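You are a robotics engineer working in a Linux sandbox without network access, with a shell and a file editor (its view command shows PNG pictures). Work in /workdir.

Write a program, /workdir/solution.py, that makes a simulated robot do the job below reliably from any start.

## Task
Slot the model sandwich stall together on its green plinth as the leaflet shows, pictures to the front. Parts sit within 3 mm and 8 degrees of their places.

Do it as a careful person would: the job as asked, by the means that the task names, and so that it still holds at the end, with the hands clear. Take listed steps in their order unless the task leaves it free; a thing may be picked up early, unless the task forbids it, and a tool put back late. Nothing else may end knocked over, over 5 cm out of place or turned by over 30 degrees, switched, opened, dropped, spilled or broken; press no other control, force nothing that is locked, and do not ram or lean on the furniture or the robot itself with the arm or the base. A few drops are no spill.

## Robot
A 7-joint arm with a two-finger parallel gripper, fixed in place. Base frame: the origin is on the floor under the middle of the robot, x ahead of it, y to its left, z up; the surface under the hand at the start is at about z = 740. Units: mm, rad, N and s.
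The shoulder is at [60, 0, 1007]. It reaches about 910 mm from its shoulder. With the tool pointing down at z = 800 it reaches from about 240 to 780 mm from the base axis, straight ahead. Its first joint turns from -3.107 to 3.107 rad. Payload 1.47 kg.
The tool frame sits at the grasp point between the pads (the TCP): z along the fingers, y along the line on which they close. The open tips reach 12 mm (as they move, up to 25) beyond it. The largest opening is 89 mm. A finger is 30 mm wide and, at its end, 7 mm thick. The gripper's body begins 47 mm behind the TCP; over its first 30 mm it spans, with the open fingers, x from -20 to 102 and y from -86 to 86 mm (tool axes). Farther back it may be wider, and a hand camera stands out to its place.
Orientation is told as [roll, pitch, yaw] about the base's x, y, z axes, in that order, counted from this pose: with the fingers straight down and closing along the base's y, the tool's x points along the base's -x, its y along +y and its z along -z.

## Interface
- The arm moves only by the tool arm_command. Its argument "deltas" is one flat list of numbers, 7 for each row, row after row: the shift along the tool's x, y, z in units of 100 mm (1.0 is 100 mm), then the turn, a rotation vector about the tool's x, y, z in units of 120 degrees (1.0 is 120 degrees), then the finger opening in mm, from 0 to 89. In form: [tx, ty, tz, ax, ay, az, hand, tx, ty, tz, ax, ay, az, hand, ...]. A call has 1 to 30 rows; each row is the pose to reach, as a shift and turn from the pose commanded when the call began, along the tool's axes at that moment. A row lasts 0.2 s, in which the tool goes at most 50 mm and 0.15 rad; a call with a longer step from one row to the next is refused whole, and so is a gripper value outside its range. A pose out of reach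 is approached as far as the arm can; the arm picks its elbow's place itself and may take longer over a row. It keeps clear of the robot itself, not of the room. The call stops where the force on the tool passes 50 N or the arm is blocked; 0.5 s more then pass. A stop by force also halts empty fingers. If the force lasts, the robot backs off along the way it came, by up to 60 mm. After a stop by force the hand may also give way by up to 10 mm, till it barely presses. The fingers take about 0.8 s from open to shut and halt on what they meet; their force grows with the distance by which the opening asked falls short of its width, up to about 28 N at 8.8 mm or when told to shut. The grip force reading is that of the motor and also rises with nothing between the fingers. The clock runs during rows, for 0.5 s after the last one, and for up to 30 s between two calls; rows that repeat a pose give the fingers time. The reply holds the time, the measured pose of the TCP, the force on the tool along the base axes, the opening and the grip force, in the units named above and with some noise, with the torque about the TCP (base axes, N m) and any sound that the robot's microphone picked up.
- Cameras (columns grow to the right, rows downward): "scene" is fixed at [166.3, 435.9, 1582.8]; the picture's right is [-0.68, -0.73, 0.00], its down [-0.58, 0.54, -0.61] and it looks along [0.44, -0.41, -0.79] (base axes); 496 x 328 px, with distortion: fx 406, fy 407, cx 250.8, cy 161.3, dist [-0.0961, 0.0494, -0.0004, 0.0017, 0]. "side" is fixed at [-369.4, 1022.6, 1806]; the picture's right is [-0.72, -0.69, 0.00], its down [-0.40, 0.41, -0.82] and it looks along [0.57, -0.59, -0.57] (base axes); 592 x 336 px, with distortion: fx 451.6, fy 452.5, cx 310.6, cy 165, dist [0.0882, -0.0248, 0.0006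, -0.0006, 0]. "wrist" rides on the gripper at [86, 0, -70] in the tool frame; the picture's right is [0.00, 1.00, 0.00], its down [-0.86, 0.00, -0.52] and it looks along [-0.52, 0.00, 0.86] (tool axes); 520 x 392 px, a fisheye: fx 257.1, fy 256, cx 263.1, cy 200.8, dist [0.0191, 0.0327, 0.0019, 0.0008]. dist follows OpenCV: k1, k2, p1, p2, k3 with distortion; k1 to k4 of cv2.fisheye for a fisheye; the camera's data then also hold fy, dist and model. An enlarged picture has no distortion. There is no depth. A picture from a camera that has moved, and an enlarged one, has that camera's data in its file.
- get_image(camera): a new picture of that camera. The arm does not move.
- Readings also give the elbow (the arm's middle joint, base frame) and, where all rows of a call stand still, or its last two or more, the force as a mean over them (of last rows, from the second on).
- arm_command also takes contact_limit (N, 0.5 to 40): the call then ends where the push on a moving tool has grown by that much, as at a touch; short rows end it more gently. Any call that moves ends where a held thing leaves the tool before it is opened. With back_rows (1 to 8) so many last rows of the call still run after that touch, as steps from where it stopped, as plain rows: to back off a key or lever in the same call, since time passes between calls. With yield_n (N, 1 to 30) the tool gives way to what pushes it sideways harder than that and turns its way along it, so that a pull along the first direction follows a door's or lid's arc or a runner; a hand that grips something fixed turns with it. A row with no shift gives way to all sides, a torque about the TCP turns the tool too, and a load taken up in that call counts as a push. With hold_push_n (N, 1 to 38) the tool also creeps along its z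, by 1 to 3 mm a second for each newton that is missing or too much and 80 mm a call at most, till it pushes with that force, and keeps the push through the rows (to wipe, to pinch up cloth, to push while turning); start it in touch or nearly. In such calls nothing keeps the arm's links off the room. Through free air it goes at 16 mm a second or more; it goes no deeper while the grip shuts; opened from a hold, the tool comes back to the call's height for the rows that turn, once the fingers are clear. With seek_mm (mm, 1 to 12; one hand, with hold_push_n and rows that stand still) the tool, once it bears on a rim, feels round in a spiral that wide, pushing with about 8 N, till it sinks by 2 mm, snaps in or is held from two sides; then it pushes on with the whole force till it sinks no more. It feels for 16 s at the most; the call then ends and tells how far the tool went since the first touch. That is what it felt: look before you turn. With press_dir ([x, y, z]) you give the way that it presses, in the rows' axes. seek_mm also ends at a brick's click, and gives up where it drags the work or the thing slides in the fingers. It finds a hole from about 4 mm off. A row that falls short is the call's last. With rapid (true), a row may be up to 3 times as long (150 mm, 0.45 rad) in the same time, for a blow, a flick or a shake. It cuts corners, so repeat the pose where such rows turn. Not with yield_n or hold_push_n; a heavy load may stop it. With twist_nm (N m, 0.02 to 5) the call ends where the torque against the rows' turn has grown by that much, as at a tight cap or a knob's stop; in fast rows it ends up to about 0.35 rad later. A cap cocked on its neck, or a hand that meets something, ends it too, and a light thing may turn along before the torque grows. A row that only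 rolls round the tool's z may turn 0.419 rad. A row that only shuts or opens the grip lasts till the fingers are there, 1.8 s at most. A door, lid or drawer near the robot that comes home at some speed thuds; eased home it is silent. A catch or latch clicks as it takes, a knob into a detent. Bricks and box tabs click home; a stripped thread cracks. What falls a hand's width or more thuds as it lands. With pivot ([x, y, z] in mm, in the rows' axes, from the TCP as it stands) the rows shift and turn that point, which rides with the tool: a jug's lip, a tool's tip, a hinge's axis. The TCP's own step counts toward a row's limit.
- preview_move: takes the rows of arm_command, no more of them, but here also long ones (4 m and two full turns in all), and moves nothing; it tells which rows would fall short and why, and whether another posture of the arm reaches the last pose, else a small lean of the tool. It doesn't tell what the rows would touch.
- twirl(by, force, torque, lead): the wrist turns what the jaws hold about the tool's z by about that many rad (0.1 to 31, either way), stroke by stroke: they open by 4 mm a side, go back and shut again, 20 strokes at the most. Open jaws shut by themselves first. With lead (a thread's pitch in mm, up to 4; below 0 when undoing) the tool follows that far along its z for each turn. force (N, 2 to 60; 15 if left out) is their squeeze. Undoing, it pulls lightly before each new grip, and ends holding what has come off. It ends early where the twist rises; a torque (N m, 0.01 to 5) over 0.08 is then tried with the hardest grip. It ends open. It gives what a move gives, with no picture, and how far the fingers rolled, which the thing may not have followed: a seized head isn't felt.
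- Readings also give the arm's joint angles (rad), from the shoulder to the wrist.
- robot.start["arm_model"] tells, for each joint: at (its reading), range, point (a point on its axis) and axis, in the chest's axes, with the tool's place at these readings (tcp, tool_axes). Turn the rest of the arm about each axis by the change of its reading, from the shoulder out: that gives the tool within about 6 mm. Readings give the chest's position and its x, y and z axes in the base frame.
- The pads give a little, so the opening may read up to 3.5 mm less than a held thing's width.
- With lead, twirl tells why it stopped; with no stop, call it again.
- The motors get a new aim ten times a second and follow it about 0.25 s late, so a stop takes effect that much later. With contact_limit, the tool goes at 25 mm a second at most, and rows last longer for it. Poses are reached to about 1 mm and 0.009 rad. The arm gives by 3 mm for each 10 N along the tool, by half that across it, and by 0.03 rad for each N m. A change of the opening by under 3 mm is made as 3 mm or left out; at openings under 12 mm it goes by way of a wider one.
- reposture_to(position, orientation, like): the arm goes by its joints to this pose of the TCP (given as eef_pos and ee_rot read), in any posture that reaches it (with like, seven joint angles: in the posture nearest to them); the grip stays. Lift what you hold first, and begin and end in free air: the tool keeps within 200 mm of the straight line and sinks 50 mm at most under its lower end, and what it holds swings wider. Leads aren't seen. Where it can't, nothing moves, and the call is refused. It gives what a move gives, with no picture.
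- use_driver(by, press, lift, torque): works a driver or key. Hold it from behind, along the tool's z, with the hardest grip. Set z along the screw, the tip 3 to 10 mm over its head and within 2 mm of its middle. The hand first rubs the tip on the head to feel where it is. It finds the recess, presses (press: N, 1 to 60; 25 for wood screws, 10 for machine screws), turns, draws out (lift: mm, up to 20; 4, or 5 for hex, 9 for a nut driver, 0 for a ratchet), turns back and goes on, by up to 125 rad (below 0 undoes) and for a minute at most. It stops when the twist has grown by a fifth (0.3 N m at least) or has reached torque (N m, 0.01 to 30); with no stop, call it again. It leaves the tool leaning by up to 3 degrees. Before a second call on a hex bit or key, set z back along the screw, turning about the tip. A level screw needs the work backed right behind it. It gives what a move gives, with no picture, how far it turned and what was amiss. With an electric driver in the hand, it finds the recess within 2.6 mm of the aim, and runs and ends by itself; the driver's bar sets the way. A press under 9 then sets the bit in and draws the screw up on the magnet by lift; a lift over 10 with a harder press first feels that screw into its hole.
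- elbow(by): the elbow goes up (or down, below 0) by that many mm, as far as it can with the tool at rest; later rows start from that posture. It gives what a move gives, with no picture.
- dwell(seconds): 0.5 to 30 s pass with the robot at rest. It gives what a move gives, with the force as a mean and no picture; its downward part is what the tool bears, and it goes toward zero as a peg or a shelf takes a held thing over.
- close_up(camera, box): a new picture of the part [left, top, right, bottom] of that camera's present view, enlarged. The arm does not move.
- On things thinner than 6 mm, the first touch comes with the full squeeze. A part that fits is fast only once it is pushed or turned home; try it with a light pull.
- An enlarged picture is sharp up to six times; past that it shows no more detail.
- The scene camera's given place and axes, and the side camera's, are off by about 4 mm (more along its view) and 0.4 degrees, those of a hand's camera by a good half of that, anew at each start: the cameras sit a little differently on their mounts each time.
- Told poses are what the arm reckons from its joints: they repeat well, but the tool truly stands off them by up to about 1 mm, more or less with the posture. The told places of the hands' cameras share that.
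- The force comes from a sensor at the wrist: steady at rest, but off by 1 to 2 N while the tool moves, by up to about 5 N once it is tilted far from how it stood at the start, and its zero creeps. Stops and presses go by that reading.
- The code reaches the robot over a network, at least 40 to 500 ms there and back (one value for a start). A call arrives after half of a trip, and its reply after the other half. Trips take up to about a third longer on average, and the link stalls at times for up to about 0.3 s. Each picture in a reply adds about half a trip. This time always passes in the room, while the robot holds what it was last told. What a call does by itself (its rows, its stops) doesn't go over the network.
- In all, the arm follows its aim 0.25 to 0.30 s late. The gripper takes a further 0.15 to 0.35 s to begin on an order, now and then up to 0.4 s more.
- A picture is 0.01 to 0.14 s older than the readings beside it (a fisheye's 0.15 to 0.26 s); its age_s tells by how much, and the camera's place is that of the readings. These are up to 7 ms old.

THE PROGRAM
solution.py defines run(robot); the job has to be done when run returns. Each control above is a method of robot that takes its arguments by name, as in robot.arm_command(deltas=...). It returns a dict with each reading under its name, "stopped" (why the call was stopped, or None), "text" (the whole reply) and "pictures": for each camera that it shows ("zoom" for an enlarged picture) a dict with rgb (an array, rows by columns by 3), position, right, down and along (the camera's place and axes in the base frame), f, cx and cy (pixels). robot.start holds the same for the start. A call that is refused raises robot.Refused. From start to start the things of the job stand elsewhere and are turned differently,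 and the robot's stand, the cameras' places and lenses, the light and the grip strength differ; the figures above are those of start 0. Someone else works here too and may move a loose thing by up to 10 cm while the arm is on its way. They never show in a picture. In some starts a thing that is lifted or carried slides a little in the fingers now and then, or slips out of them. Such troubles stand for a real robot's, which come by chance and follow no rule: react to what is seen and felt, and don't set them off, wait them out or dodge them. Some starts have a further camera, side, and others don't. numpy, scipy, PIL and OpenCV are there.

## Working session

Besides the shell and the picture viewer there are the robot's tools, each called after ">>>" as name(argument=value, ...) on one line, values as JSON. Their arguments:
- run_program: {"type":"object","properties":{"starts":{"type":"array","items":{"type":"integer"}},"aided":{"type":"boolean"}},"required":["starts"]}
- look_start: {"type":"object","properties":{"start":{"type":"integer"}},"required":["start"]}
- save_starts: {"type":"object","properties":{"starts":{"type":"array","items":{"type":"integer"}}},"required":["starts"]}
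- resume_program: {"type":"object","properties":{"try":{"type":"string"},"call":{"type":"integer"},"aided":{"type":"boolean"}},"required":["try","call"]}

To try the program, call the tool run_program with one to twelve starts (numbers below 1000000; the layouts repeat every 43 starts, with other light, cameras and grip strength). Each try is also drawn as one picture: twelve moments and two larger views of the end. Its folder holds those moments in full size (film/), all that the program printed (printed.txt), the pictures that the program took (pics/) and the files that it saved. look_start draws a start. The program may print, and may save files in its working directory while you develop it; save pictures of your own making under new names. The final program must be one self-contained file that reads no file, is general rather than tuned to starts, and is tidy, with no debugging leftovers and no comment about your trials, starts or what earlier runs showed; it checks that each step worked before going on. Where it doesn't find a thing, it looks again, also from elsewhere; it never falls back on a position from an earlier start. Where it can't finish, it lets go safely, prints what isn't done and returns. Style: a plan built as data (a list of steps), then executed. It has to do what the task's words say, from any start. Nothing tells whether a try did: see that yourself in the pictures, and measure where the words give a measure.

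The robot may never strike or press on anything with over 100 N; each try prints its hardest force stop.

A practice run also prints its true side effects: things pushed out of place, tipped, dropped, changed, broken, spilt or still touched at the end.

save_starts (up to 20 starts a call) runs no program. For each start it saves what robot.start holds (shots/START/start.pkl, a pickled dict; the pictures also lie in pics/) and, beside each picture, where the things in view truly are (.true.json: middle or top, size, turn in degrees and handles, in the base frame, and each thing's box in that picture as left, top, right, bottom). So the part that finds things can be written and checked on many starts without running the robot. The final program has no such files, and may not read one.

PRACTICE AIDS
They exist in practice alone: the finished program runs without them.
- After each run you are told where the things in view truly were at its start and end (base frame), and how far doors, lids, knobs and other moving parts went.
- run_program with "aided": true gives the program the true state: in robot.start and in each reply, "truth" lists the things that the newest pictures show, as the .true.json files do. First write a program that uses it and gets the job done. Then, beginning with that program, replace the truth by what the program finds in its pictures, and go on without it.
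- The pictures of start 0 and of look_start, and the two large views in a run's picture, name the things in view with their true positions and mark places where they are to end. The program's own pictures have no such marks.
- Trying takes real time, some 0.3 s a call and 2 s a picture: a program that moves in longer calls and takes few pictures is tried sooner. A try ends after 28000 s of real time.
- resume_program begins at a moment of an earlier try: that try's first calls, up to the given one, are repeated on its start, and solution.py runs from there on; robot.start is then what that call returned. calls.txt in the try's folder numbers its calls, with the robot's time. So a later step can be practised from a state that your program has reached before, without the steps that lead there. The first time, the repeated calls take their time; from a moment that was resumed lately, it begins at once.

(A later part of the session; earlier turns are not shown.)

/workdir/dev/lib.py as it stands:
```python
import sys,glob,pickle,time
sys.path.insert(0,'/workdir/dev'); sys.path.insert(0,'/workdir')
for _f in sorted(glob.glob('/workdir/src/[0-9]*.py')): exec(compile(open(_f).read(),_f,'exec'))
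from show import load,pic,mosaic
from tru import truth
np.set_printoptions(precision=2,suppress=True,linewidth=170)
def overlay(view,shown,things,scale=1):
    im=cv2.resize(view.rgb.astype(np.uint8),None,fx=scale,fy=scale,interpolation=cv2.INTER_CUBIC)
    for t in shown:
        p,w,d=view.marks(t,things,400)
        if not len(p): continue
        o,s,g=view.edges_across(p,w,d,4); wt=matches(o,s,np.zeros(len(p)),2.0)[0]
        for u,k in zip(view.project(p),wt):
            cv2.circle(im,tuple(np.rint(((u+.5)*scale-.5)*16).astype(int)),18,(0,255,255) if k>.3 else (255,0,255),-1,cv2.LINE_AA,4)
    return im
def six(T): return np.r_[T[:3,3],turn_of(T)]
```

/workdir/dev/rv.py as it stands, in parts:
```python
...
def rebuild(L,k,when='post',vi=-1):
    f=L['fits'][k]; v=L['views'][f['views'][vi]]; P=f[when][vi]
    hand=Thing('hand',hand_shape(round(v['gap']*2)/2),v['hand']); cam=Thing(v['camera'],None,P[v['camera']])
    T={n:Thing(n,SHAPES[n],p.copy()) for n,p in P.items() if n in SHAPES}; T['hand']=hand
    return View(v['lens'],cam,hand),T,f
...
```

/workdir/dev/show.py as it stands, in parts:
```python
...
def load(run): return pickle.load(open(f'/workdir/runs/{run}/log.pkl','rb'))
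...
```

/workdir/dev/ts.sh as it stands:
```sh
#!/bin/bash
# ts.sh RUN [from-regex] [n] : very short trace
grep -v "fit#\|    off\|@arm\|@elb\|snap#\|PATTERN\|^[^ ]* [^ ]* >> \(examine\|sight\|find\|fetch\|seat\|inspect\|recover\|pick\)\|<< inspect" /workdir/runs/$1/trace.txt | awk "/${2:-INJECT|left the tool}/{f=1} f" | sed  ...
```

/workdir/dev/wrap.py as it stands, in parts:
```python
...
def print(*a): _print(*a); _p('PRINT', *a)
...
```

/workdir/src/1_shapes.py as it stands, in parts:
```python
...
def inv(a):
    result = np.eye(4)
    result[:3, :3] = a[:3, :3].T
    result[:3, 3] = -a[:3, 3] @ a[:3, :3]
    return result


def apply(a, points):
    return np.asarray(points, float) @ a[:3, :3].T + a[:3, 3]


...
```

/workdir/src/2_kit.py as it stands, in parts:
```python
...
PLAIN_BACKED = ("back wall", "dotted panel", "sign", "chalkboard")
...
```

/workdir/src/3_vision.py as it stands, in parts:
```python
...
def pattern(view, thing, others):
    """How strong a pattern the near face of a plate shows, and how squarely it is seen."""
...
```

>>> run_program(starts=[138,141,151,158,167,171,172,173,175,177,180,196], aided=true)

```text
start 138: the program ran to its end; ended at 1535 s after 541 calls; force stops 0; side effects: none; picture: runs/045_start138/film.png
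truly, at the start (base frame, mm): stall back wall middle [735.0, 265.0, 788.0], turned -90.0 degrees; stall side wall middle [650.0, 305.0, 791.0], turned -90.0 degrees; stall side wall middle [735.0, -175.0, 791.0], turned -90.0 degrees; dotted stall panel middle [650.0, -135.0, 770.0], turned -90.0 degrees; model chalkboard middle [565.0, -80.0, 771.0], turned -90.0 degrees; dark tree half middle [735.0, -100.0, 787.0], turned -90.0 degrees; stall counter middle [730.0, -10.0, 769.0], turned -90.0 degrees; striped stall roof middle [729.0, 117.0, 774.0], turned -90.0 degrees; stall sign middle [565.0, 265.0, 767.0], turned -90.0 degrees; pale tree half middle [650.0, 225.0, 780.0], turned -90.0 degrees; model table middle [664.0, -299.0, 758.0], turned -14.0 degrees; model parasol middle [518.0, -213.0, 765.0], turned -32.0 degrees; blue napkin middle [644.0, -407.0, 764.0], its own corners [[699.0, -351.0, 779.0], [635.0, -361.0, 753.0], [592.0, -510.0, 773.0], [722.0, -435.0, 754.0]], 25% lying open
truly, at the end (base frame, mm): stall back wall middle [648.0, 106.0, 804.0], turned -89.0 degrees; stall side wall middle [624.0, 152.0, 807.0], turned -179.0 degrees; stall side wall middle [626.0, 59.0, 807.0], turned 1.0 degrees; dotted stall panel middle [601.0, 105.0, 786.0], turned -89.0 degrees; model chalkboard middle [560.0, 142.0, 787.0], turned -89.0 degrees; dark tree half middle [633.0, -1.0, 803.0], turned -90.0 degrees; stall counter middle [601.0, 105.0, 807.0], turned -89.0 degrees; striped stall roof middle [621.0, 105.0, 848.0], turned -89.0 degrees; stall sign middle [621.0, 105.0, 870.0], turned -89.0 degrees; pale tree half middle [633.0, -1.0, 808.0], turned 180.0 degrees; model table middle [574.0, 6.0, 780.0], turned -21.0 degrees; model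 parasol middle [575.0, 6.0, 817.0], turned -14.0 degrees; stall plinth middle [604.0, 65.0, 764.0], turned -89.0 degrees; stall parts board middle [646.0, 64.0, 756.0], turned -90.0 degrees; stall leaflet middle [906.0, 8.0, 873.0], turned -86.0 degrees
Trouble: dropped for practice.
Trouble: the arm stopped on its way (dropped for practice).
Trouble: the arm stopped on its way (dropped for practice).
Trouble: the arm stopped on its way (dropped for practice).
The stall is complete.
calls 541 time 1534.5 pics 148 cpu 273

start 141: the program ran to its end; ended at 1193 s after 427 calls; force stops 0; side effects: none; picture: runs/045_start141/film.png
truly, at the start (base frame, mm): stall back wall middle [735.0, 315.0, 788.0], turned -90.0 degrees; stall side wall middle [650.0, 355.0, 791.0], turned -90.0 degrees; stall side wall middle [735.0, -125.0, 791.0], turned -90.0 degrees; dotted stall panel middle [650.0, -85.0, 770.0], turned -90.0 degrees; model chalkboard middle [565.0, -30.0, 771.0], turned -90.0 degrees; dark tree half middle [735.0, -50.0, 787.0], turned -90.0 degrees; stall counter middle [730.0, 40.0, 769.0], turned -90.0 degrees; striped stall roof middle [729.0, 167.0, 774.0], turned -90.0 degrees; stall sign middle [565.0, 315.0, 767.0], turned -90.0 degrees; pale tree half middle [650.0, 275.0, 780.0], turned -90.0 degrees; model table middle [595.0, -237.0, 758.0], turned 166.0 degrees; model parasol middle [685.0, -234.0, 772.0], turned 161.0 degrees; stall plinth middle [600.0, 115.0, 764.0], turned -90.0 degrees; stall parts board middle [645.0, 115.0, 756.0], turned -90.0 degrees
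truly, at the end (base frame, mm): stall back wall middle [645.0, 155.0, 804.0], turned -90.0 degrees; stall side wall middle [622.0, 202.0, 807.0], turned 180.0 degrees; stall side wall middle [622.0, 109.0, 807.0], turned 0.0 degrees; dotted stall panel middle [598.0, 155.0, 786.0], turned -90.0 degrees; model chalkboard middle [558.0, 194.0, 787.0], turned -90.0 degrees; dark tree half middle [628.0, 50.0, 803.0], turned -90.0 degrees; stall counter middle [598.0, 155.0, 807.0], turned -90.0 degrees; striped stall roof middle [617.0, 156.0, 848.0], turned -90.0 degrees; stall sign middle [618.0, 156.0, 870.0], turned -90.0 degrees; pale tree half middle [628.0, 50.0, 808.0], turned -180.0 degrees; model table middle [569.0, 58.0, 780.0], turned -8.0 degrees; model parasol middle [569.0, 58.0, 817.0], turned -15.0 degrees; stall plinth middle [600.0, 115.0, 764.0], turned -90.0 degrees; stall parts board middle [645.0, 115.0, 756.0], turned -90.0 degrees; stall leaflet middle [890.0, 94.0, 873.0], turned -90.0 degrees
Trouble: the arm stopped on its way (dropped for practice).
Trouble: the arm stopped on its way (dropped for practice).
Trouble: the arm stopped on its way (dropped for practice).
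The stall is complete.
calls 427 time 1192.4 pics 137 cpu 1276

start 151: the program ran to its end; ended at 1250 s after 441 calls; force stops 0; side effects: none; picture: runs/045_start151/film.png
truly, at the start (base frame, mm): stall back wall middle [735.0, 315.0, 788.0], turned -90.0 degrees; stall side wall middle [650.0, 355.0, 791.0], turned -90.0 degrees; stall side wall middle [735.0, -125.0, 791.0], turned -90.0 degrees; dotted stall panel middle [650.0, -85.0, 770.0], turned -90.0 degrees; model chalkboard middle [565.0, -30.0, 771.0], turned -90.0 degrees; dark tree half middle [735.0, -50.0, 787.0], turned -90.0 degrees; stall counter middle [730.0, 40.0, 769.0], turned -90.0 degrees; striped stall roof middle [729.0, 167.0, 774.0], turned -90.0 degrees; stall sign middle [565.0, 315.0, 767.0], turned -90.0 degrees; pale tree half middle [650.0, 275.0, 780.0], turned -90.0 degrees; model table middle [447.0, -20.0, 758.0], turned 85.0 degrees; model parasol middle [565.0, -138.0, 783.0], turned -90.0 degrees; stall plinth middle [600.0, 115.0, 764.0], turned -90.0 degrees; stall parts board middle [645.0, 115.0, 756.0], turned -90.0 degrees
truly, at the end (base frame, mm): stall back wall middle [645.0, 155.0, 804.0], turned -90.0 degrees; stall side wall middle [622.0, 202.0, 807.0], turned 180.0 degrees; stall side wall middle [622.0, 109.0, 807.0], turned 1.0 degrees; dotted stall panel middle [598.0, 155.0, 786.0], turned -90.0 degrees; model chalkboard middle [558.0, 193.0, 787.0], turned -90.0 degrees; dark tree half middle [628.0, 49.0, 803.0], turned -90.0 degrees; stall counter middle [598.0, 155.0, 807.0], turned -90.0 degrees; striped stall roof middle [618.0, 155.0, 848.0], turned -90.0 degrees; stall sign middle [619.0, 155.0,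 870.0], turned -90.0 degrees; pale tree half middle [628.0, 49.0, 808.0], turned -1.0 degrees; model table middle [569.0, 57.0, 780.0], turned 53.0 degrees; model parasol middle [568.0, 57.0, 818.0], turned -173.0 degrees; stall plinth middle [600.0, 115.0, 764.0], turned -90.0 degrees; stall parts board middle [645.0, 115.0, 756.0], turned -90.0 degrees; stall leaflet middle [906.0, 81.0, 873.0], turned -86.0 degrees
Trouble: the arm stopped on its way (dropped for practice).
Trouble: the arm stopped on its way (dropped for practice).
Trouble: the arm stopped on its way (stopped in row 12: the held thing left the tool; the commanded pose is now the measured one).
Trouble: the arm stopped on its way (dropped for practice).
The stall is complete.
calls 441 time 1249.7 pics 144 cpu 303

start 158: the program ran to its end; ended at 1345 s after 459 calls; force stops 0; side effects: none; picture: runs/045_start158/film.png
truly, at the start (base frame, mm): stall back wall middle [735.0, 415.0, 788.0], turned -90.0 degrees; stall side wall middle [650.0, 455.0, 791.0], turned -90.0 degrees; stall side wall middle [735.0, -25.0, 791.0], turned -90.0 degrees; dotted stall panel middle [650.0, 15.0, 770.0], turned -90.0 degrees; model chalkboard middle [565.0, 70.0, 771.0], turned -90.0 degrees; dark tree half middle [735.0, 50.0, 787.0], turned -90.0 degrees; stall counter middle [730.0, 140.0, 769.0], turned -90.0 degrees; striped stall roof middle [729.0, 267.0, 774.0], turned -90.0 degrees; stall sign middle [565.0, 415.0, 767.0], turned -90.0 degrees; pale tree half middle [650.0, 375.0, 780.0], turned -90.0 degrees; model table middle [445.0, 23.0, 758.0], turned 115.0 degrees; model parasol middle [565.0, -38.0, 783.0], turned -90.0 degrees; stall plinth middle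 [600.0, 215.0, 764.0], turned -90.0 degrees
truly, at the end (base frame, mm): stall back wall middle [645.0, 254.0, 804.0], turned -90.0 degrees; stall side wall middle [621.0, 301.0, 807.0], turned -180.0 degrees; stall side wall middle [622.0, 208.0, 807.0], turned 0.0 degrees; dotted stall panel middle [598.0, 254.0, 786.0], turned -90.0 degrees; model chalkboard middle [557.0, 292.0, 787.0], turned -90.0 degrees; dark tree half middle [628.0, 148.0, 803.0], turned -90.0 degrees; stall counter middle [598.0, 254.0, 807.0], turned -90.0 degrees; striped stall roof middle [617.0, 254.0, 848.0], turned -90.0 degrees; stall sign middle [618.0, 255.0, 870.0], turned -90.0 degrees; pale tree half middle [628.0, 148.0, 808.0], turned -180.0 degrees; model table middle [569.0, 157.0, 780.0], turned 114.0 degrees; model parasol middle [569.0, 156.0, 818.0], turned -166.0 degrees; stall plinth middle [600.0, 214.0, 764.0], turned -90.0 degrees; stall parts board middle [645.0, 215.0, 756.0], turned -90.0 degrees; stall leaflet middle [890.0, 220.0, 873.0], turned -90.0 degrees
Trouble: the arm stopped on its way (dropped for practice).
Trouble: dropped for practice.
Trouble: the arm stopped on its way (dropped for practice).
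Trouble: dropped for practice.
The stall is complete.
calls 459 time 1344.5 pics 140 cpu 269

start 167: the program ran to its end; ended at 1195 s after 472 calls; force stops 0; side effects: none; picture: runs/045_start167/film.png
truly, at the start (base frame, mm): stall back wall middle [685.0, 365.0, 788.0], turned -90.0 degrees; stall side wall middle [600.0, 405.0, 791.0], turned -90.0 degrees; stall side wall middle [685.0, -75.0, 791.0], turned -90.0 degrees; dotted stall panel middle [600.0, -35.0, 770.0], turned -90.0 degrees; model chalkboard middle [515.0, 20.0, 771.0], turned -90.0 degrees; dark tree half middle [685.0, 0.0, 787.0], turned -90.0 degrees; stall counter middle [680.0, 90.0, 769.0], turned -90.0 degrees; striped stall roof middle [679.0, 217.0, 774.0], turned -90.0 degrees; stall sign middle [515.0, 365.0, 767.0], turned -90.0 degrees; pale tree half middle [600.0, 325.0, 780.0], turned -90.0 degrees; model table middle [384.0, -46.0, 758.0], turned -138.0 degrees; model parasol middle [515.0, -88.0, 783.0], turned -90.0 degrees; stall plinth middle [550.0, 165.0, 764.0], turned -90.0 degrees; stall parts board middle [595.0, 165.0, 756.0], turned -90.0 degrees; stall leaflet middle [854.0, 169.0, 873.0], turned -86.0 degrees; blue napkin middle [594.0, -307.0, 764.0], its own corners [[649.0, -251.0, 779.0], [585.0, -261.0, 753.0], [542.0, -410.0, 773.0], [672.0, -335.0, 754.0]], 25% lying open
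truly, at the end (base frame, mm): stall back wall middle [595.0, 205.0, 804.0], turned -90.0 degrees; stall side wall middle [572.0, 251.0, 807.0], turned 0.0 degrees; stall side wall middle [572.0, 158.0, 807.0], turned 1.0 degrees; dotted stall panel middle [548.0, 204.0, 786.0], turned -90.0 degrees; model chalkboard middle [508.0, 242.0, 787.0], turned -90.0 degrees; dark tree half middle [579.0, 98.0, 803.0], turned -90.0 degrees; stall counter middle [549.0, 204.0, 807.0], turned -90.0 degrees; striped stall roof middle [568.0, 205.0, 848.0], turned -90.0 degrees; stall sign middle [569.0, 205.0, 870.0], turned -90.0 degrees; pale tree half middle [579.0, 98.0, 808.0], turned 0.0 degrees; model table middle [519.0, 106.0, 780.0], turned -68.0 degrees; model parasol middle [519.0, 106.0, 818.0], turned -60.0 degrees; stall plinth middle [550.0, 165.0, 764.0], turned -90.0 degrees; stall parts board middle [595.0, 165.0, 756.0], turned -90.0 degrees; stall leaflet middle [854.0, 169.0, 873.0], turned -86.0 degrees
Trouble: the arm stopped on its way (dropped for practice).
Trouble: the arm stopped on its way (dropped for practice).
Trouble: dropped for practice.
Trouble: the arm stopped on its way (dropped for practice).
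The stall is complete.
calls 472 time 1194.6 pics 143 cpu 267

start 171: the program ran to its end; ended at 1422 s after 526 calls; force stops 0; side effects: none; picture: runs/045_start171/film.png
truly, at the start (base frame, mm): stall back wall middle [735.0, 215.0, 788.0], turned -90.0 degrees; stall side wall middle [650.0, 255.0, 791.0], turned -90.0 degrees; stall side wall middle [735.0, -225.0, 791.0], turned -90.0 degrees; dotted stall panel middle [650.0, -185.0, 770.0], turned -90.0 degrees; model chalkboard middle [565.0, -130.0, 771.0], turned -90.0 degrees; dark tree half middle [735.0, -150.0, 787.0], turned -90.0 degrees; stall counter middle [730.0, -60.0, 769.0], turned -90.0 degrees; striped stall roof middle [729.0, 67.0, 774.0], turned -90.0 degrees; stall sign middle [565.0, 215.0, 767.0], turned -90.0 degrees; pale tree half middle [650.0, 175.0, 780.0], turned -90.0 degrees; model table middle [430.0, -209.0, 758.0], turned 39.0 degrees; model parasol middle [536.0, -440.0, 772.0], turned 29.0 degrees
truly, at the end (base frame, mm): stall back wall middle [646.0, 56.0, 804.0], turned -90.0 degrees; stall side wall middle [620.0, 102.0, 807.0], turned -180.0 degrees; stall side wall middle [621.0, 10.0, 807.0], turned 0.0 degrees; dotted stall panel middle [597.0, 55.0, 786.0], turned -90.0 degrees; model chalkboard middle [556.0, 93.0, 787.0], turned -90.0 degrees; dark tree half middle [628.0, -51.0, 803.0], turned -89.0 degrees; stall counter middle [597.0, 55.0, 807.0], turned -90.0 degrees; striped stall roof middle [616.0, 56.0, 848.0], turned -89.0 degrees; stall sign middle [617.0, 56.0, 870.0], turned -89.0 degrees; pale tree half middle [628.0, -51.0, 808.0], turned 1.0 degrees; model table middle [568.0, -43.0, 780.0], turned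 103.0 degrees; model parasol middle [568.0, -42.0, 818.0], turned -135.0 degrees; stall plinth middle [599.0, 16.0, 764.0], turned -90.0 degrees; stall parts board middle [645.0, 15.0, 756.0], turned -90.0 degrees; stall leaflet middle [902.0, 83.0, 873.0], turned -93.0 degrees
Trouble: the arm stopped on its way (dropped for practice).
Trouble: the arm stopped on its way (dropped for practice).
Trouble: the arm stopped on its way (stopped in row 8: the held thing left the tool; the commanded pose is now the measured one).
Trouble: the arm stopped on its way (dropped for practice).
Trouble: the arm stopped on its way (dropped for practice).
The stall is complete.
calls 526 time 1422.1 pics 159 cpu 474

start 172: the program ran to its end; ended at 1272 s after 485 calls; force stops 0; side effects: none; picture: runs/045_start172/film.png
truly, at the start (base frame, mm): stall back wall middle [685.0, 315.0, 788.0], turned -90.0 degrees; stall side wall middle [600.0, 355.0, 791.0], turned -90.0 degrees; stall side wall middle [685.0, -125.0, 791.0], turned -90.0 degrees; dotted stall panel middle [600.0, -85.0, 770.0], turned -90.0 degrees; model chalkboard middle [515.0, -30.0, 771.0], turned -90.0 degrees; dark tree half middle [685.0, -50.0, 787.0], turned -90.0 degrees; stall counter middle [680.0, 40.0, 769.0], turned -90.0 degrees; striped stall roof middle [679.0, 167.0, 774.0], turned -90.0 degrees; stall sign middle [515.0, 315.0, 767.0], turned -90.0 degrees; pale tree half middle [600.0, 275.0, 780.0], turned -90.0 degrees; model table middle [515.0, -80.0, 764.0], turned -90.0 degrees; model parasol middle [376.0, -252.0, 772.0], turned 0.0 degrees; stall plinth middle [550.0, 115.0, 764.0], turned -90.0 degrees
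truly, at the end (base frame, mm): stall back wall middle [597.0, 155.0, 804.0], turned -90.0 degrees; stall side wall middle [572.0, 201.0, 807.0], turned -1.0 degrees; stall side wall middle [571.0, 108.0, 807.0], turned 0.0 degrees; dotted stall panel middle [548.0, 155.0, 786.0], turned 89.0 degrees; model chalkboard middle [508.0, 193.0, 787.0], turned -90.0 degrees; dark tree half middle [577.0, 48.0, 803.0], turned -90.0 degrees; stall counter middle [548.0, 155.0, 807.0], turned -91.0 degrees; striped stall roof middle [567.0, 155.0, 848.0], turned -91.0 degrees; stall sign middle [568.0, 155.0, 870.0], turned -91.0 degrees; pale tree half middle [578.0, 48.0, 808.0], turned -1.0 degrees; model table middle [518.0, 56.0, 780.0], turned 14.0 degrees; model parasol middle [519.0, 56.0, 817.0], turned 21.0 degrees; stall plinth middle [550.0, 115.0, 764.0], turned -90.0 degrees; stall parts board middle [594.0, 115.0, 756.0], turned -90.0 degrees; stall leaflet middle [849.0, 7.0, 873.0], turned -89.0 degrees
Trouble: the arm stopped on its way (dropped for practice).
Trouble: the arm stopped on its way (dropped for practice).
Trouble: dropped for practice.
Trouble: the arm stopped on its way (dropped for practice).
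The stall is complete.
calls 485 time 1272.4 pics 139 cpu 277

start 173: the program ran to its end; ended at 769 s after 278 calls; force stops 0; side effects: none; picture: runs/045_start173/film.png
truly, at the start (base frame, mm): stall back wall middle [685.0, 315.0, 788.0], turned -90.0 degrees; stall side wall middle [600.0, 355.0, 791.0], turned -90.0 degrees; stall side wall middle [685.0, -125.0, 791.0], turned -90.0 degrees; dotted stall panel middle [600.0, -85.0, 770.0], turned -90.0 degrees; model chalkboard middle [515.0, -30.0, 771.0], turned -90.0 degrees; dark tree half middle [685.0, -50.0, 787.0], turned -90.0 degrees; stall counter middle [680.0, 40.0, 769.0], turned -90.0 degrees; striped stall roof middle [679.0, 167.0, 774.0], turned -90.0 degrees; stall sign middle [515.0, 315.0, 767.0], turned -90.0 degrees; pale tree half middle [600.0, 275.0, 780.0], turned -90.0 degrees; model table middle [515.0, -80.0, 764.0], turned -90.0 degrees; model parasol middle [533.0, -162.0, 765.0], turned -16.0 degrees; stall plinth middle [550.0, 115.0, 764.0], turned -90.0 degrees; stall parts board middle [595.0, 115.0, 756.0], turned -90.0 degrees
truly, at the end (base frame, mm): stall back wall middle [597.0, 154.0, 804.0], turned -90.0 degrees; stall side wall middle [575.0, 201.0, 807.0], turned 179.0 degrees; stall side wall middle [574.0, 108.0, 807.0], turned 0.0 degrees; dotted stall panel middle [552.0, 162.0, 773.0], turned -61.0 degrees; model chalkboard middle [516.0, -29.0, 771.0], turned -90.0 degrees; dark tree half middle [686.0, -50.0, 787.0], turned -90.0 degrees; stall counter middle [681.0, 40.0, 769.0], turned -90.0 degrees; striped stall roof middle [681.0, 167.0, 774.0], turned -90.0 degrees; stall sign middle [518.0, 316.0, 767.0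], turned -90.0 degrees; pale tree half middle [602.0, 276.0, 780.0], turned -90.0 degrees; model table middle [516.0, -79.0, 764.0], turned -90.0 degrees; model parasol middle [533.0, -162.0, 765.0], turned -16.0 degrees; stall plinth middle [552.0, 114.0, 764.0], turned -90.0 degrees; stall parts board middle [597.0, 116.0, 756.0], turned -90.0 degrees; stall leaflet middle [856.0, 128.0, 873.0], turned -93.0 degrees
Trouble: the arm stopped on its way (dropped for practice).
Trouble: the arm stopped on its way (dropped for practice).
Trouble: dropped for practice.
Trouble: the dotted panel is not where it was.
Trouble: there is no way to hold the dotted panel.
Not fitted: dotted panel, counter, roof, sign, dark tree, pale tree, table, parasol, chalkboard.
calls 278 time 769.1 pics 86 cpu 215

start 175: the program ran to its end; ended at 764 s after 311 calls; force stops 0; side effects: none; picture: runs/045_start175/film.png
truly, at the start (base frame, mm): stall back wall middle [735.0, 365.0, 788.0], turned -90.0 degrees; stall side wall middle [650.0, 405.0, 791.0], turned -90.0 degrees; stall side wall middle [735.0, -75.0, 791.0], turned -90.0 degrees; dotted stall panel middle [650.0, -35.0, 770.0], turned -90.0 degrees; model chalkboard middle [565.0, 20.0, 771.0], turned -90.0 degrees; dark tree half middle [735.0, 0.0, 787.0], turned -90.0 degrees; stall counter middle [730.0, 90.0, 769.0], turned -90.0 degrees; striped stall roof middle [729.0, 217.0, 774.0], turned -90.0 degrees; stall sign middle [565.0, 365.0, 767.0], turned -90.0 degrees; pale tree half middle [650.0, 325.0, 780.0], turned -90.0 degrees; model table middle [565.0, -30.0, 764.0], turned -90.0 degrees; model parasol middle [529.0, -113.0, 765.0], turned 29.0 degrees
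truly, at the end (base frame, mm): stall back wall middle [645.0, 205.0, 804.0], turned -90.0 degrees; stall side wall middle [621.0, 252.0, 807.0], turned -180.0 degrees; stall side wall middle [622.0, 159.0, 807.0], turned 0.0 degrees; dotted stall panel middle [598.0, 205.0, 786.0], turned -90.0 degrees; model chalkboard middle [557.0, 243.0, 787.0], turned -89.0 degrees; dark tree half middle [628.0, 99.0, 803.0], turned -90.0 degrees; stall counter middle [598.0, 204.0, 807.0], turned -90.0 degrees; striped stall roof middle [617.0, 206.0, 848.0], turned -90.0 degrees; stall sign middle [618.0, 206.0, 870.0], turned -89.0 degrees; pale tree half middle [627.0, 99.0, 808.0], turned 0.0 degrees; model table middle [569.0, 107.0, 780.0], turned 0.0 degrees; model parasol middle [569.0, 108.0, 818.0], turned -16.0 degrees; stall plinth middle [600.0, 165.0, 764.0], turned -90.0 degrees; stall parts board middle [645.0, 165.0, 756.0], turned -90.0 degrees; stall leaflet middle [910.0, 160.0, 873.0], turned -92.0 degrees
Trouble: dropped for practice.
Trouble: the arm stopped on its way (dropped for practice).
The stall is complete.
calls 311 time 764.2 pics 99 cpu 158

start 177: the program ran to its end; ended at 1137 s after 485 calls; force stops 0; side effects: none; picture: runs/045_start177/film.png
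truly, at the start (base frame, mm): stall back wall middle [735.0, 315.0, 788.0], turned -90.0 degrees; stall side wall middle [650.0, 355.0, 791.0], turned -90.0 degrees; stall side wall middle [735.0, -125.0, 791.0], turned -90.0 degrees; dotted stall panel middle [650.0, -85.0, 770.0], turned -90.0 degrees; model chalkboard middle [565.0, -30.0, 771.0], turned -90.0 degrees; dark tree half middle [735.0, -50.0, 787.0], turned -90.0 degrees; stall counter middle [730.0, 40.0, 769.0], turned -90.0 degrees; striped stall roof middle [729.0, 167.0, 774.0], turned -90.0 degrees; stall sign middle [565.0, 315.0, 767.0], turned -90.0 degrees; pale tree half middle [650.0, 275.0, 780.0], turned -90.0 degrees; model table middle [565.0, -80.0, 764.0], turned -90.0 degrees; model parasol middle [363.0, -148.0, 772.0], turned 111.0 degrees; stall plinth middle [600.0, 115.0, 764.0], turned -90.0 degrees; stall parts board middle [645.0, 115.0, 756.0], turned -90.0 degrees
truly, at the end (base frame, mm): stall back wall middle [646.0, 156.0, 804.0], turned -90.0 degrees; stall side wall middle [622.0, 202.0, 807.0], turned 0.0 degrees; stall side wall middle [622.0, 109.0, 807.0], turned 0.0 degrees; dotted stall panel middle [598.0, 155.0, 786.0], turned -90.0 degrees; model chalkboard middle [558.0, 193.0, 787.0], turned -90.0 degrees; dark tree half middle [628.0, 50.0, 803.0], turned -90.0 degrees; stall counter middle [599.0, 155.0, 807.0], turned -90.0 degrees; striped stall roof middle [618.0, 155.0, 848.0], turned -90.0 degrees; stall sign middle [619.0, 155.0, 870.0], turned -90.0 degrees; pale tree half middle [628.0, 50.0, 808.0], turned 0.0 degrees; model table middle [570.0, 58.0, 780.0], turned 0.0 degrees; model parasol middle [571.0, 58.0, 817.0], turned -122.0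 degrees; stall plinth middle [600.0, 116.0, 764.0], turned -90.0 degrees; stall parts board middle [645.0, 115.0, 756.0], turned -90.0 degrees; stall leaflet middle [899.0, 114.0, 873.0], turned -88.0 degrees
Trouble: the arm stopped on its way (dropped for practice).
Trouble: the arm stopped on its way (dropped for practice).
Trouble: dropped for practice.
Trouble: the arm stopped on its way (dropped for practice).
The stall is complete.
calls 485 time 1137.0 pics 141 cpu 216

start 180: the program ran to its end; ended at 2197 s after 715 calls; force stops 0; side effects: none; picture: runs/045_start180/film.png
truly, at the start (base frame, mm): stall back wall middle [685.0, 315.0, 788.0], turned -90.0 degrees; stall side wall middle [600.0, 355.0, 791.0], turned -90.0 degrees; stall side wall middle [685.0, -125.0, 791.0], turned -90.0 degrees; dotted stall panel middle [600.0, -85.0, 770.0], turned -90.0 degrees; model chalkboard middle [515.0, -30.0, 771.0], turned -90.0 degrees; dark tree half middle [685.0, -50.0, 787.0], turned -90.0 degrees; stall counter middle [680.0, 40.0, 769.0], turned -90.0 degrees; striped stall roof middle [679.0, 167.0, 774.0], turned -90.0 degrees; stall sign middle [515.0, 315.0, 767.0], turned -90.0 degrees; pale tree half middle [600.0, 275.0, 780.0], turned -90.0 degrees; model table middle [528.0, -233.0, 758.0], turned -20.0 degrees; model parasol middle [469.0, -255.0, 772.0], turned -97.0 degrees; stall plinth middle [550.0, 115.0, 764.0], turned -90.0 degrees; stall parts board middle [595.0, 115.0, 756.0], turned -90.0 degrees
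truly, at the end (base frame, mm): stall back wall middle [595.0, 155.0, 804.0], turned -90.0 degrees; stall side wall middle [572.0, 201.0, 807.0], turned 0.0 degrees; stall side wall middle [572.0, 108.0, 807.0], turned 0.0 degrees; dotted stall panel middle [548.0, 155.0, 786.0], turned -90.0 degrees; model chalkboard middle [508.0, 192.0, 787.0], turned -90.0 degrees; dark tree half middle [578.0, 48.0, 803.0], turned -90.0 degrees; stall counter middle [549.0, 154.0, 807.0], turned -90.0 degrees; striped stall roof middle [568.0, 154.0, 848.0], turned -90.0 degrees; stall sign middle [569.0, 154.0, 870.0], turned -90.0 degrees; pale tree half middle [578.0, 48.0, 808.0], turned 0.0 degrees; model table middle [519.0, 56.0, 780.0], turned 166.0 degrees; model parasol middle [519.0, 56.0, 818.0], turned -51.0 degrees; stall plinth middle [550.0, 115.0, 764.0], turned -90.0 degrees; stall parts board middle [595.0, 115.0, 756.0], turned -90.0 degrees; stall leaflet middle [856.0, 39.0, 873.0], turned -95.0 degrees
Trouble: the arm stopped on its way (dropped for practice).
Trouble: the left wall has slipped out.
Trouble: the arm stopped on its way (dropped for practice).
Trouble: dropped for practice.
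Trouble: the arm stopped on its way (stopped in row 15: the held thing left the tool; the commanded pose is now the measured one).
Trouble: dropped for practice.
The stall is complete.
calls 715 time 2196.2 pics 214 cpu 509

start 196: the program ran to its end; ended at 2475 s after 1067 calls; force stops 0; side effects: none; picture: runs/045_start196/film.png
truly, at the start (base frame, mm): stall back wall middle [685.0, 415.0, 788.0], turned -90.0 degrees; stall side wall middle [600.0, 455.0, 791.0], turned -90.0 degrees; stall side wall middle [685.0, -25.0, 791.0], turned -90.0 degrees; dotted stall panel middle [600.0, 15.0, 770.0], turned -90.0 degrees; model chalkboard middle [515.0, 70.0, 771.0], turned -90.0 degrees; dark tree half middle [685.0, 50.0, 787.0], turned -90.0 degrees; stall counter middle [680.0, 140.0, 769.0], turned -90.0 degrees; striped stall roof middle [679.0, 267.0, 774.0], turned -90.0 degrees; stall sign middle [515.0, 415.0, 767.0], turned -90.0 degrees; pale tree half middle [600.0, 375.0, 780.0], turned -90.0 degrees; model table middle [424.0, -143.0, 758.0], turned -37.0 degrees; model parasol middle [720.0, -46.0, 765.0], turned 111.0 degrees; stall plinth middle [550.0, 215.0, 764.0], turned -90.0 degrees; blue napkin middle [594.0, -257.0, 764.0], its own corners [[649.0, -201.0, 779.0], [585.0, -211.0, 753.0], [542.0, -360.0, 773.0], [672.0, -285.0, 754.0]], 25% lying open; stall parts board middle [595.0, 215.0, 756.0], turned -90.0 degrees
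truly, at the end (base frame, mm): stall back wall middle [595.0, 253.0, 804.0], turned -90.0 degrees; stall side wall middle [572.0, 299.0, 807.0], turned -180.0 degrees; stall side wall middle [571.0, 207.0, 807.0], turned 0.0 degrees; dotted stall panel middle [548.0, 253.0, 786.0], turned -90.0 degrees; model chalkboard middle [508.0, 291.0, 787.0], turned -90.0 degrees; dark tree half middle [577.0, 147.0, 803.0], turned -90.0 degrees; stall counter middle [548.0, 253.0, 807.0], turned -90.0 degrees; striped stall roof middle [568.0, 253.0, 848.0], turned -90.0 degrees; stall sign middle [568.0, 253.0, 870.0], turned -90.0 degrees; pale tree half middle [577.0, 147.0, 808.0], turned 1.0 degrees; model table middle [519.0, 155.0, 780.0], turned -162.0 degrees; model parasol middle [520.0, 155.0, 818.0], turned -35.0 degrees; stall plinth middle [550.0, 213.0, 764.0], turned -90.0 degrees; stall parts board middle [596.0, 215.0, 756.0], turned -90.0 degrees; stall leaflet middle [861.0, 277.0, 873.0], turned -92.0 degrees
Trouble: the arm stopped on its way (dropped for practice).
Trouble: the right wall has slipped out.
Trouble: the arm stopped on its way (dropped for practice).
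Trouble: the arm stopped on its way (dropped for practice).
Trouble: the arm stopped on its way (stopped in row 28: the held thing left the tool; the commanded pose is now the measured one).
Trouble: the arm stopped on its way (dropped for practice).
Trouble: the table does not go in.
Trouble: the table has missed its place.
The stall is complete.
calls 1067 time 2475.1 pics 362 cpu 504
```

```bash
cd /workdir && pkill -f memlog; pkill -f "sleep 20"; sort -n /tmp/memlog | tail -1; awk 'NR%2==0' /tmp/memlog | sort -n | tail -1; grep "PATTERN" runs/045_start172/trace.txt | cut -c1-100; W=150 dev/ts.sh 045_start172 "INJECT.*panel" 24; echo; W=170 dev/ts.sh 045_start173 "INJECT.*panel" 30; echo; grep -h "cpu [0-9][0-9][0-9]\|cpu [5-9][0-9]\." runs/045_start*/trace.txt | grep -v "calls\|<< find" | cut -c1-150
```

```text
3204
365
[82 219]     PATTERN left wall 27 [0.2  0.28]
[82 219]     PATTERN left wall 28 [0.25 0.62]
[82 219]     PATTERN left wall 29 [0.28 0.96]
[122 336]     PATTERN left wall 40 [0.1  0.01]
[122 336]     PATTERN left wall 41 [0.18 0.25]
[147 412]     PATTERN left wall 46 [0.04 0.01]
[147 412]     PATTERN left wall 47 [0.18 0.24]
[213 551]     PATTERN right wall 57 [0.08 0.01]
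[213 551]     PATTERN right wall 58 [0.26 0.51]
[251 650]     PATTERN dotted panel 65 [0.33 0.22]
[251 650]     PATTERN dotted panel 66 [0.08 0.25]
[251 650]     PATTERN dotted panel 67 [0.32 0.2 ]
[242 630] INJECT DROP travel dotted panel [536.5 155.08 809.76]
[243 632] PRINT Trouble: dropped for practice.
[251 650] << examine (([547.22, 154.81, 771.05]), (0.88), ([542.94, 155.13, 794.69])) cpu 13.7
[251 650] << find (([542.94, 155.13, 794.69]), 15, []) cpu 14.0
[255 672] >> straighten back wall
[262 691] << straighten True cpu 0.3
[273 715] << fetch (([-0., 0., 49., 0., -0., 0.]), 3, F) cpu 1.8
[273 715] DETOUR ()
[278 752] TRUTH dotted panel* true[538. 155. 805.] y90.0 t1 err[-0.1 1.4 4.9]
[279 752] TRUTH dotted panel* true[538. 155. 805.] y90.0 t1 err[0.5 1.1 4.9]
[282 759] let go: off [-0.25 0.74 -0.22 0.13 0.07 -0.32]
[284 764] << seat (True, ('plinth',), (-40, -2, 0), ([0., 0., 0.])) cpu 13.9
[284 764] >> check dotted panel
[296 789] << fetch (([-0., 0., 22., 0., -0., 0.]), 24, F) cpu 1.5
[296 789] DETOUR (([ 65., -45., 0.]),)
[299 798] TRUTH counter* true[524. 156. 828.] y-91.0 t1 err[-0.5 -0.4 -0.9]
[300 798] TRUTH counter* true[524. 156. 828.] y-91.0 t1 err[-0.4 0.1 -1. ]
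[303 806] let go: off [-0.48 0.27 -0.01 0. 0.22 -0.29]
[305 811] << seat (True, ('dotted panel',), (-40, -2, 32), ([0., 0., 0.])) cpu 2.0
[305 811] >> check counter
[314 826] << fetch (([-0., 0., 31., 0., -0., 0.]), 13, F) cpu 1.6
[316 832] INJECT DROP travel roof [522.26 154.04 868.69]
[317 834] PRINT Trouble: the arm stopped on its way (dropped for practice).
[325 858] << examine (([566.65, 154.51, 771.05]), (0.62), ([481.08, 158.18, 802.59])) cpu 21.4

[194 509] INJECT DROP travel dotted panel [540.42 156.08 811.39]
[195 511] PRINT Trouble: dropped for practice.
[203 528] << examine (([549.93, 155.76, 771.77]), (0.9), ([546.8 , 155.73, 795.55])) cpu 11.9
[203 528] << find (([546.8 , 155.73, 795.55]), 16, [(([ 595., -354.]), 33)]) cpu 12.1
[207 547] >> straighten right wall
[214 563] << straighten True cpu 0.2
[216 566] TRUTH dotted panel true[552. 163. 773.] y-60.0 t90 err[-5.2 -7.3 22.6]
[218 571] TRUTH dotted panel true[552. 163. 773.] y-60.0 t90 err[-5.2 -7.3 22.6]
[218 571] >> straighten right wall
[226 596] << straighten True cpu 0.3
[228 602] TRUTH dotted panel true[552. 162. 773.] y-61.0 t90 err[-5.2 -6.3 22.6]
[230 607] TRUTH dotted panel true[552. 162. 773.] y-61.0 t90 err[-5.2 -6.3 22.6]
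[233 618] TRUTH dotted panel true[552. 162. 773.] y-61.0 t90 err[-5.2 -6.3 22.6]
[233 618] PRINT Trouble: the dotted panel is not where it was.
[240 630] << examine (([546.8 , 155.73, 771.77]), (0.91), ([552.46, 161.99, 773.3 ])) cpu 6.2
[241 630] << find (([552.46, 161.99, 773.3 ]), 90, [(([ 595., -354.]), 33)]) cpu 6.4
[245 644] << fetch False cpu 0.6
[245 644] >> nudge dotted panel
[254 680] << nudge [465.56 212.49 773.3 ] cpu 10.3
[260 696] << examine (([465.56, 212.49, 739.77]), (0.32), ([534.03, 183.76, 797.01])) cpu 13.0
[269 732] << examine (([553.56, 160.49, 773.27]), (0.87), ([552.32, 162.14, 773.26])) cpu 12.6
[270 732] << find (([552.32, 162.14, 773.26]), 91, [(([ 595., -354.]), 33)]) cpu 31.2
[274 750] << fetch False cpu 0.4
[274 750] >> nudge dotted panel
[274 750] PRINT Trouble: there is no way to hold the dotted panel.
[278 769] PRINT Not fitted: dotted panel, counter, roof, sign, dark tree, pale tree, table, parasol, chalkboard.
[278 769] PRINT calls 278 time 769.1 pics 86 cpu 215

[313 814] << fetch False cpu 1017.9
[103 297] << fetch (array([  0.,  29.,  12., -69., -69., -69.]), 42, np.True_) cpu 85.7
```

```bash
cd /workdir/dev && export OMP_NUM_THREADS=1 OPENBLAS_NUM_THREADS=1 && cat > pat.py <<'E'
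from rv import *
rows=[]
for d in sorted(glob.glob('/workdir/runs/04[045]_*/log.pkl'))[int(sys.argv[1])::2]:
    if '172' in d and '045' in d: continue
    L=pickle.load(open(d,'rb')); seen=set()
    for k,f in reversed(list(enumerate(L['fits']))):
        n=f['shown'][0]
        if n not in PLAIN_BACKED or len(f['shown'])>1 or f['q']<0.75: continue
        for vi,idx in enumerate(f['views']):
            P=f['post'][vi][n]
            if (n,idx) in seen or P[2,2]<0.99 or P[0,1]<0.98: continue
            seen.add((n,idx)); v,T,_=rebuild(L,k,'post',vi)
            s,q=pattern(v,T[n],[t for t in T.values() if t is not T[n]])
            rows.append((n,v.camera.name,int(apply(inv(P),v.eye)[1]<0),s,q,d.split('/')[-2],idx))
pickle.dump(rows,open(f'/tmp/pat{sys.argv[1]}.pkl','wb'))
E
python3 pat.py 0 & python3 pat.py 1; wait; python3 - <<'E'
import pickle,numpy as np,itertools
R=pickle.load(open('/tmp/pat0.pkl','rb'))+pickle.load(open('/tmp/pat1.pkl','rb'))
for n,c in itertools.product(("back wall","dotted panel","sign","chalkboard"),('wrist','scene')):
    for lo,hi in ((.05,.12),(.12,.25),(.25,1.1)):
        o=f'{n:13}{c} {lo}-{hi}: '
        for front in (1,0):
            s=[r[3] for r in R if r[:3]==(n,c,front) and lo<r[4]<=hi]
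            o+=f" {'front' if front else 'back'} n={len(s):3} {np.percentile(s,(0,10,50,90,100)).round(3) if s else ''}"
        print(o)
E
```

```text
back wall    wrist 0.05-0.12:  front n=  1 [0.094 0.094 0.094 0.094 0.094] back n= 58 [0.021 0.034 0.043 0.057 0.067]
back wall    wrist 0.12-0.25:  front n=  0  back n=  1 [0.034 0.034 0.034 0.034 0.034]
back wall    wrist 0.25-1.1:  front n=  0  back n=  0 
back wall    scene 0.05-0.12:  front n=  1 [0.151 0.151 0.151 0.151 0.151] back n=  0 
back wall    scene 0.12-0.25:  front n= 14 [0.029 0.062 0.172 0.224 0.244] back n=  2 [0.012 0.012 0.012 0.013 0.013]
back wall    scene 0.25-1.1:  front n= 51 [0.169 0.19  0.249 0.3   0.316] back n=  2 [0.02  0.021 0.021 0.021 0.021]
dotted panel wrist 0.05-0.12:  front n= 21 [0.323 0.337 0.357 0.44  0.472] back n= 25 [0.06  0.098 0.124 0.139 0.165]
dotted panel wrist 0.12-0.25:  front n=  0  back n= 38 [0.053 0.103 0.125 0.15  0.166]
dotted panel wrist 0.25-1.1:  front n=  0  back n=  9 [0.025 0.027 0.035 0.046 0.05 ]
dotted panel scene 0.05-0.12:  front n=  8 [0.275 0.279 0.288 0.311 0.312] back n=  3 [0.045 0.05  0.072 0.078 0.079]
dotted panel scene 0.12-0.25:  front n= 24 [0.218 0.253 0.278 0.318 0.348] back n=  0 
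dotted panel scene 0.25-1.1:  front n= 26 [0.264 0.28  0.308 0.318 0.356] back n=  0 
sign         wrist 0.05-0.12:  front n=  0  back n=  2 [0.035 0.038 0.048 0.058 0.061]
sign         wrist 0.12-0.25:  front n=  2 [0.276 0.276 0.277 0.278 0.278] back n=143 [0.018 0.019 0.034 0.043 0.067]
sign         wrist 0.25-1.1:  front n=  7 [0.388 0.414 0.437 0.481 0.493] back n=  6 [0.022 0.022 0.027 0.045 0.047]
sign         scene 0.05-0.12:  front n= 21 [0.065 0.081 0.111 0.181 0.19 ] back n=  2 [0.067 0.071 0.086 0.101 0.105]
sign         scene 0.12-0.25:  front n=  5 [0.075 0.085 0.121 0.134 0.136] back n=  0 
sign         scene 0.25-1.1:  front n= 20 [0.137 0.145 0.174 0.214 0.22 ] back n=  2 [0.03  0.03  0.031 0.032 0.033]
chalkboard   wrist 0.05-0.12:  front n=  0  back n=  0 
chalkboard   wrist 0.12-0.25:  front n=  1 [0.605 0.605 0.605 0.605 0.605] back n=  0 
chalkboard   wrist 0.25-1.1:  front n=  1 [0.527 0.527 0.527 0.527 0.527] back n= 49 [0.03  0.045 0.06  0.087 0.104]
chalkboard   scene 0.05-0.12:  front n=  8 [0.154 0.223 0.284 0.358 0.399] back n=  0 
chalkboard   scene 0.12-0.25:  front n= 10 [0.215 0.234 0.33  0.38  0.444] back n=  1 [0.032 0.032 0.032 0.032 0.032]
chalkboard   scene 0.25-1.1:  front n= 19 [0.219 0.222 0.28  0.365 0.379] back n=  1 [0.049 0.049 0.049 0.049 0.049]
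```

```bash
cd /workdir && for n in "back wall" "dotted panel" "sign" "chalkboard"; do echo -n "$n: "; grep -h "PATTERN $n" runs/0[34]*/trace.txt | sed 's/.*\[\(.*\)\]/\1/' | awk '$2>0.25{printf "%s/%s\n",$1,$2}' | sort -n | awk -F/ '{printf "%s%s ", $1, ($2<0.4?"*":"")}'; echo; done; echo; W=170 dev/ts.sh 045_start141 "INJECT" 400 | grep -B8 -A12 "cpu 1017"
```

```text
back wall: 0.01 0.01 0.01 0.01 0.01 0.01 0.01 0.01 0.01 0.01 0.01 0.01 0.01 0.01 0.01 0.01 0.02* 0.02* 0.02* 0.02 0.02 0.02 0.02 0.02 0.02 0.02 0.02 0.02 0.02 0.02 0.02 0.02 0.02 0.02 0.02 0.02 0.02 0.02 0.02 0.02 0.02 0.02 0.03* 0.03 0.31* 0.36* 0.36* 0.36 0.38 0.38 0.38 0.39 0.39 0.39 0.4 0.4 
dotted panel: 0.01 0.01 0.01 0.01 0.01 0.01 0.01 0.01 0.01 0.01 0.01 0.01 0.02 0.02 0.02 0.02 0.02 0.02 0.02 0.02 0.02 0.02 0.02 0.02 0.03 0.03 0.03 0.03 0.03 0.03 0.04 0.04 0.04 0.04 0.04 0.04 0.04 0.05 0.06* 0.1 0.27 0.28 0.28 0.28 0.28 0.29 0.29 0.29 0.29 0.29 0.29 0.29 0.29 0.29 0.29 0.29 0.29 0.29 0.29 0.29 0.3 0.3 0.3 0.3 0.3 0.3 0.3 0.3 0.3 0.3 0.3 0.31 0.31 0.31 0.31 0.31 0.31 0.32 0.32 0.35 0.36 
sign: 0.02 0.02 0.03 0.03 0.03 0.03 0.03 0.03 0.03 0.04 0.04 0.04 0.04 0.04 0.23 0.26 0.26 0.28 0.29 0.29 0.29 0.29 0.3 0.3 0.31 0.31 0.31 0.31 0.31 0.33 0.33 0.33 0.33 0.33 0.34 0.34 0.34 0.34 0.34 0.34 0.35 0.35 0.35 0.35 0.36 0.36 
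chalkboard: 0.01 0.01 0.01 0.02 0.02 0.03 0.46 0.48 0.49 0.49 0.5 0.52 

[297 776] << find (([405.45, -38.18, 752.64]), 76, [(([ 685., -239.]), 36), (([ 642., -372.]), 83), (([ 687., -327.]), 43)]) cpu 4.9
[303 794] << fetch (([15., 0., 31., 0., 60., 0.]), 34, F) cpu 2.8
[303 794] DETOUR ()
[305 801] TRUTH table* true[542. 57. 805.] y-8.0 t0 err[ 1. -0.4 0.2]
[306 801] TRUTH table* true[542. 57. 805.] y-8.0 t0 err[ 1. -0.4 0.3]
[309 809] let go: off [ 0.5 -0.62 0.19 0.31 -0.05 -0.09]
[311 814] << seat (True, ('plinth',), (58, -31, 0), ([0., 0., 0.])) cpu 1.6
[311 814] >> check table
[313 814] << fetch False cpu 1017.9
[313 814] >> nudge parasol
[324 882] << nudge [ 598.14 -184.95 770.66] cpu 10.9
[330 899] << examine (([ 598.14, -184.95, 739.24]), (0.2), ([ 627.34, -258.17, 762.61])) cpu 14.8
[337 929] << examine (([ 626.14, -252.95, 770.8 ]), (0.94), ([ 625.37, -253.4 , 771.06])) cpu 6.3
[338 929] << find (([ 625.37, -253.4 , 771.06]), 144, [(([ 685., -239.]), 36), (([ 687., -327.]), 43), (([ 638., -378.]), 96), (([ 690., -393.]), 43)]) cpu 26.7
[348 962] << fetch (([ 11., 0., 50., 0., 120., 0.]), 46, F) cpu 1.9
[348 962] >> put_down parasol
[348 962] DETOUR ()
[350 976] INJECT DROP travel parasol [ 604.66 -333.55 858.4 ]
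[351 978] PRINT Trouble: the arm stopped on its way (dropped for practice).
[359 999] << examine (([ 624.73, -253.94, 739.24]), (0.02), ([ 630.71, -179.96, 815.85])) cpu 9.8
[364 1019] << examine (([ 692.65, -381.75, 770.8 ]), (0.9), ([ 692.04, -382.83, 770.11])) cpu 2.7
```

```bash
cd /workdir && W=150 dev/ts.sh 045_start196 "INJECT" 400 | grep -v "TRUTH\|let go\|DETOUR\|>> check" | awk '/table/{f=1} f' | head -64
```

```text
[835 2031] >> put_down table
[848 2064] << examine (([362.22, 11.37, 739.78]), (0.89), ([362.82, 17.93, 751.97])) cpu 3.7
[849 2064] << find (([362.82, 17.93, 751.97]), 76, []) cpu 3.7
[855 2083] << fetch (([16., 0., 29., 0., 70., 0.]), 34, F) cpu 4.4
[921 2166] PRINT Trouble: the table does not go in.
[923 2170] >> put_down table
[935 2203] << examine (([360.28, 112.86, 739.78]), (0.88), ([356.45, 121.69, 752.12])) cpu 5.6
[936 2203] << find (([356.45, 121.69, 752.12]), 76, []) cpu 5.7
[946 2238] << fetch (([15., 0., 35., 0., 50., 0.]), 34, F) cpu 7.1
```

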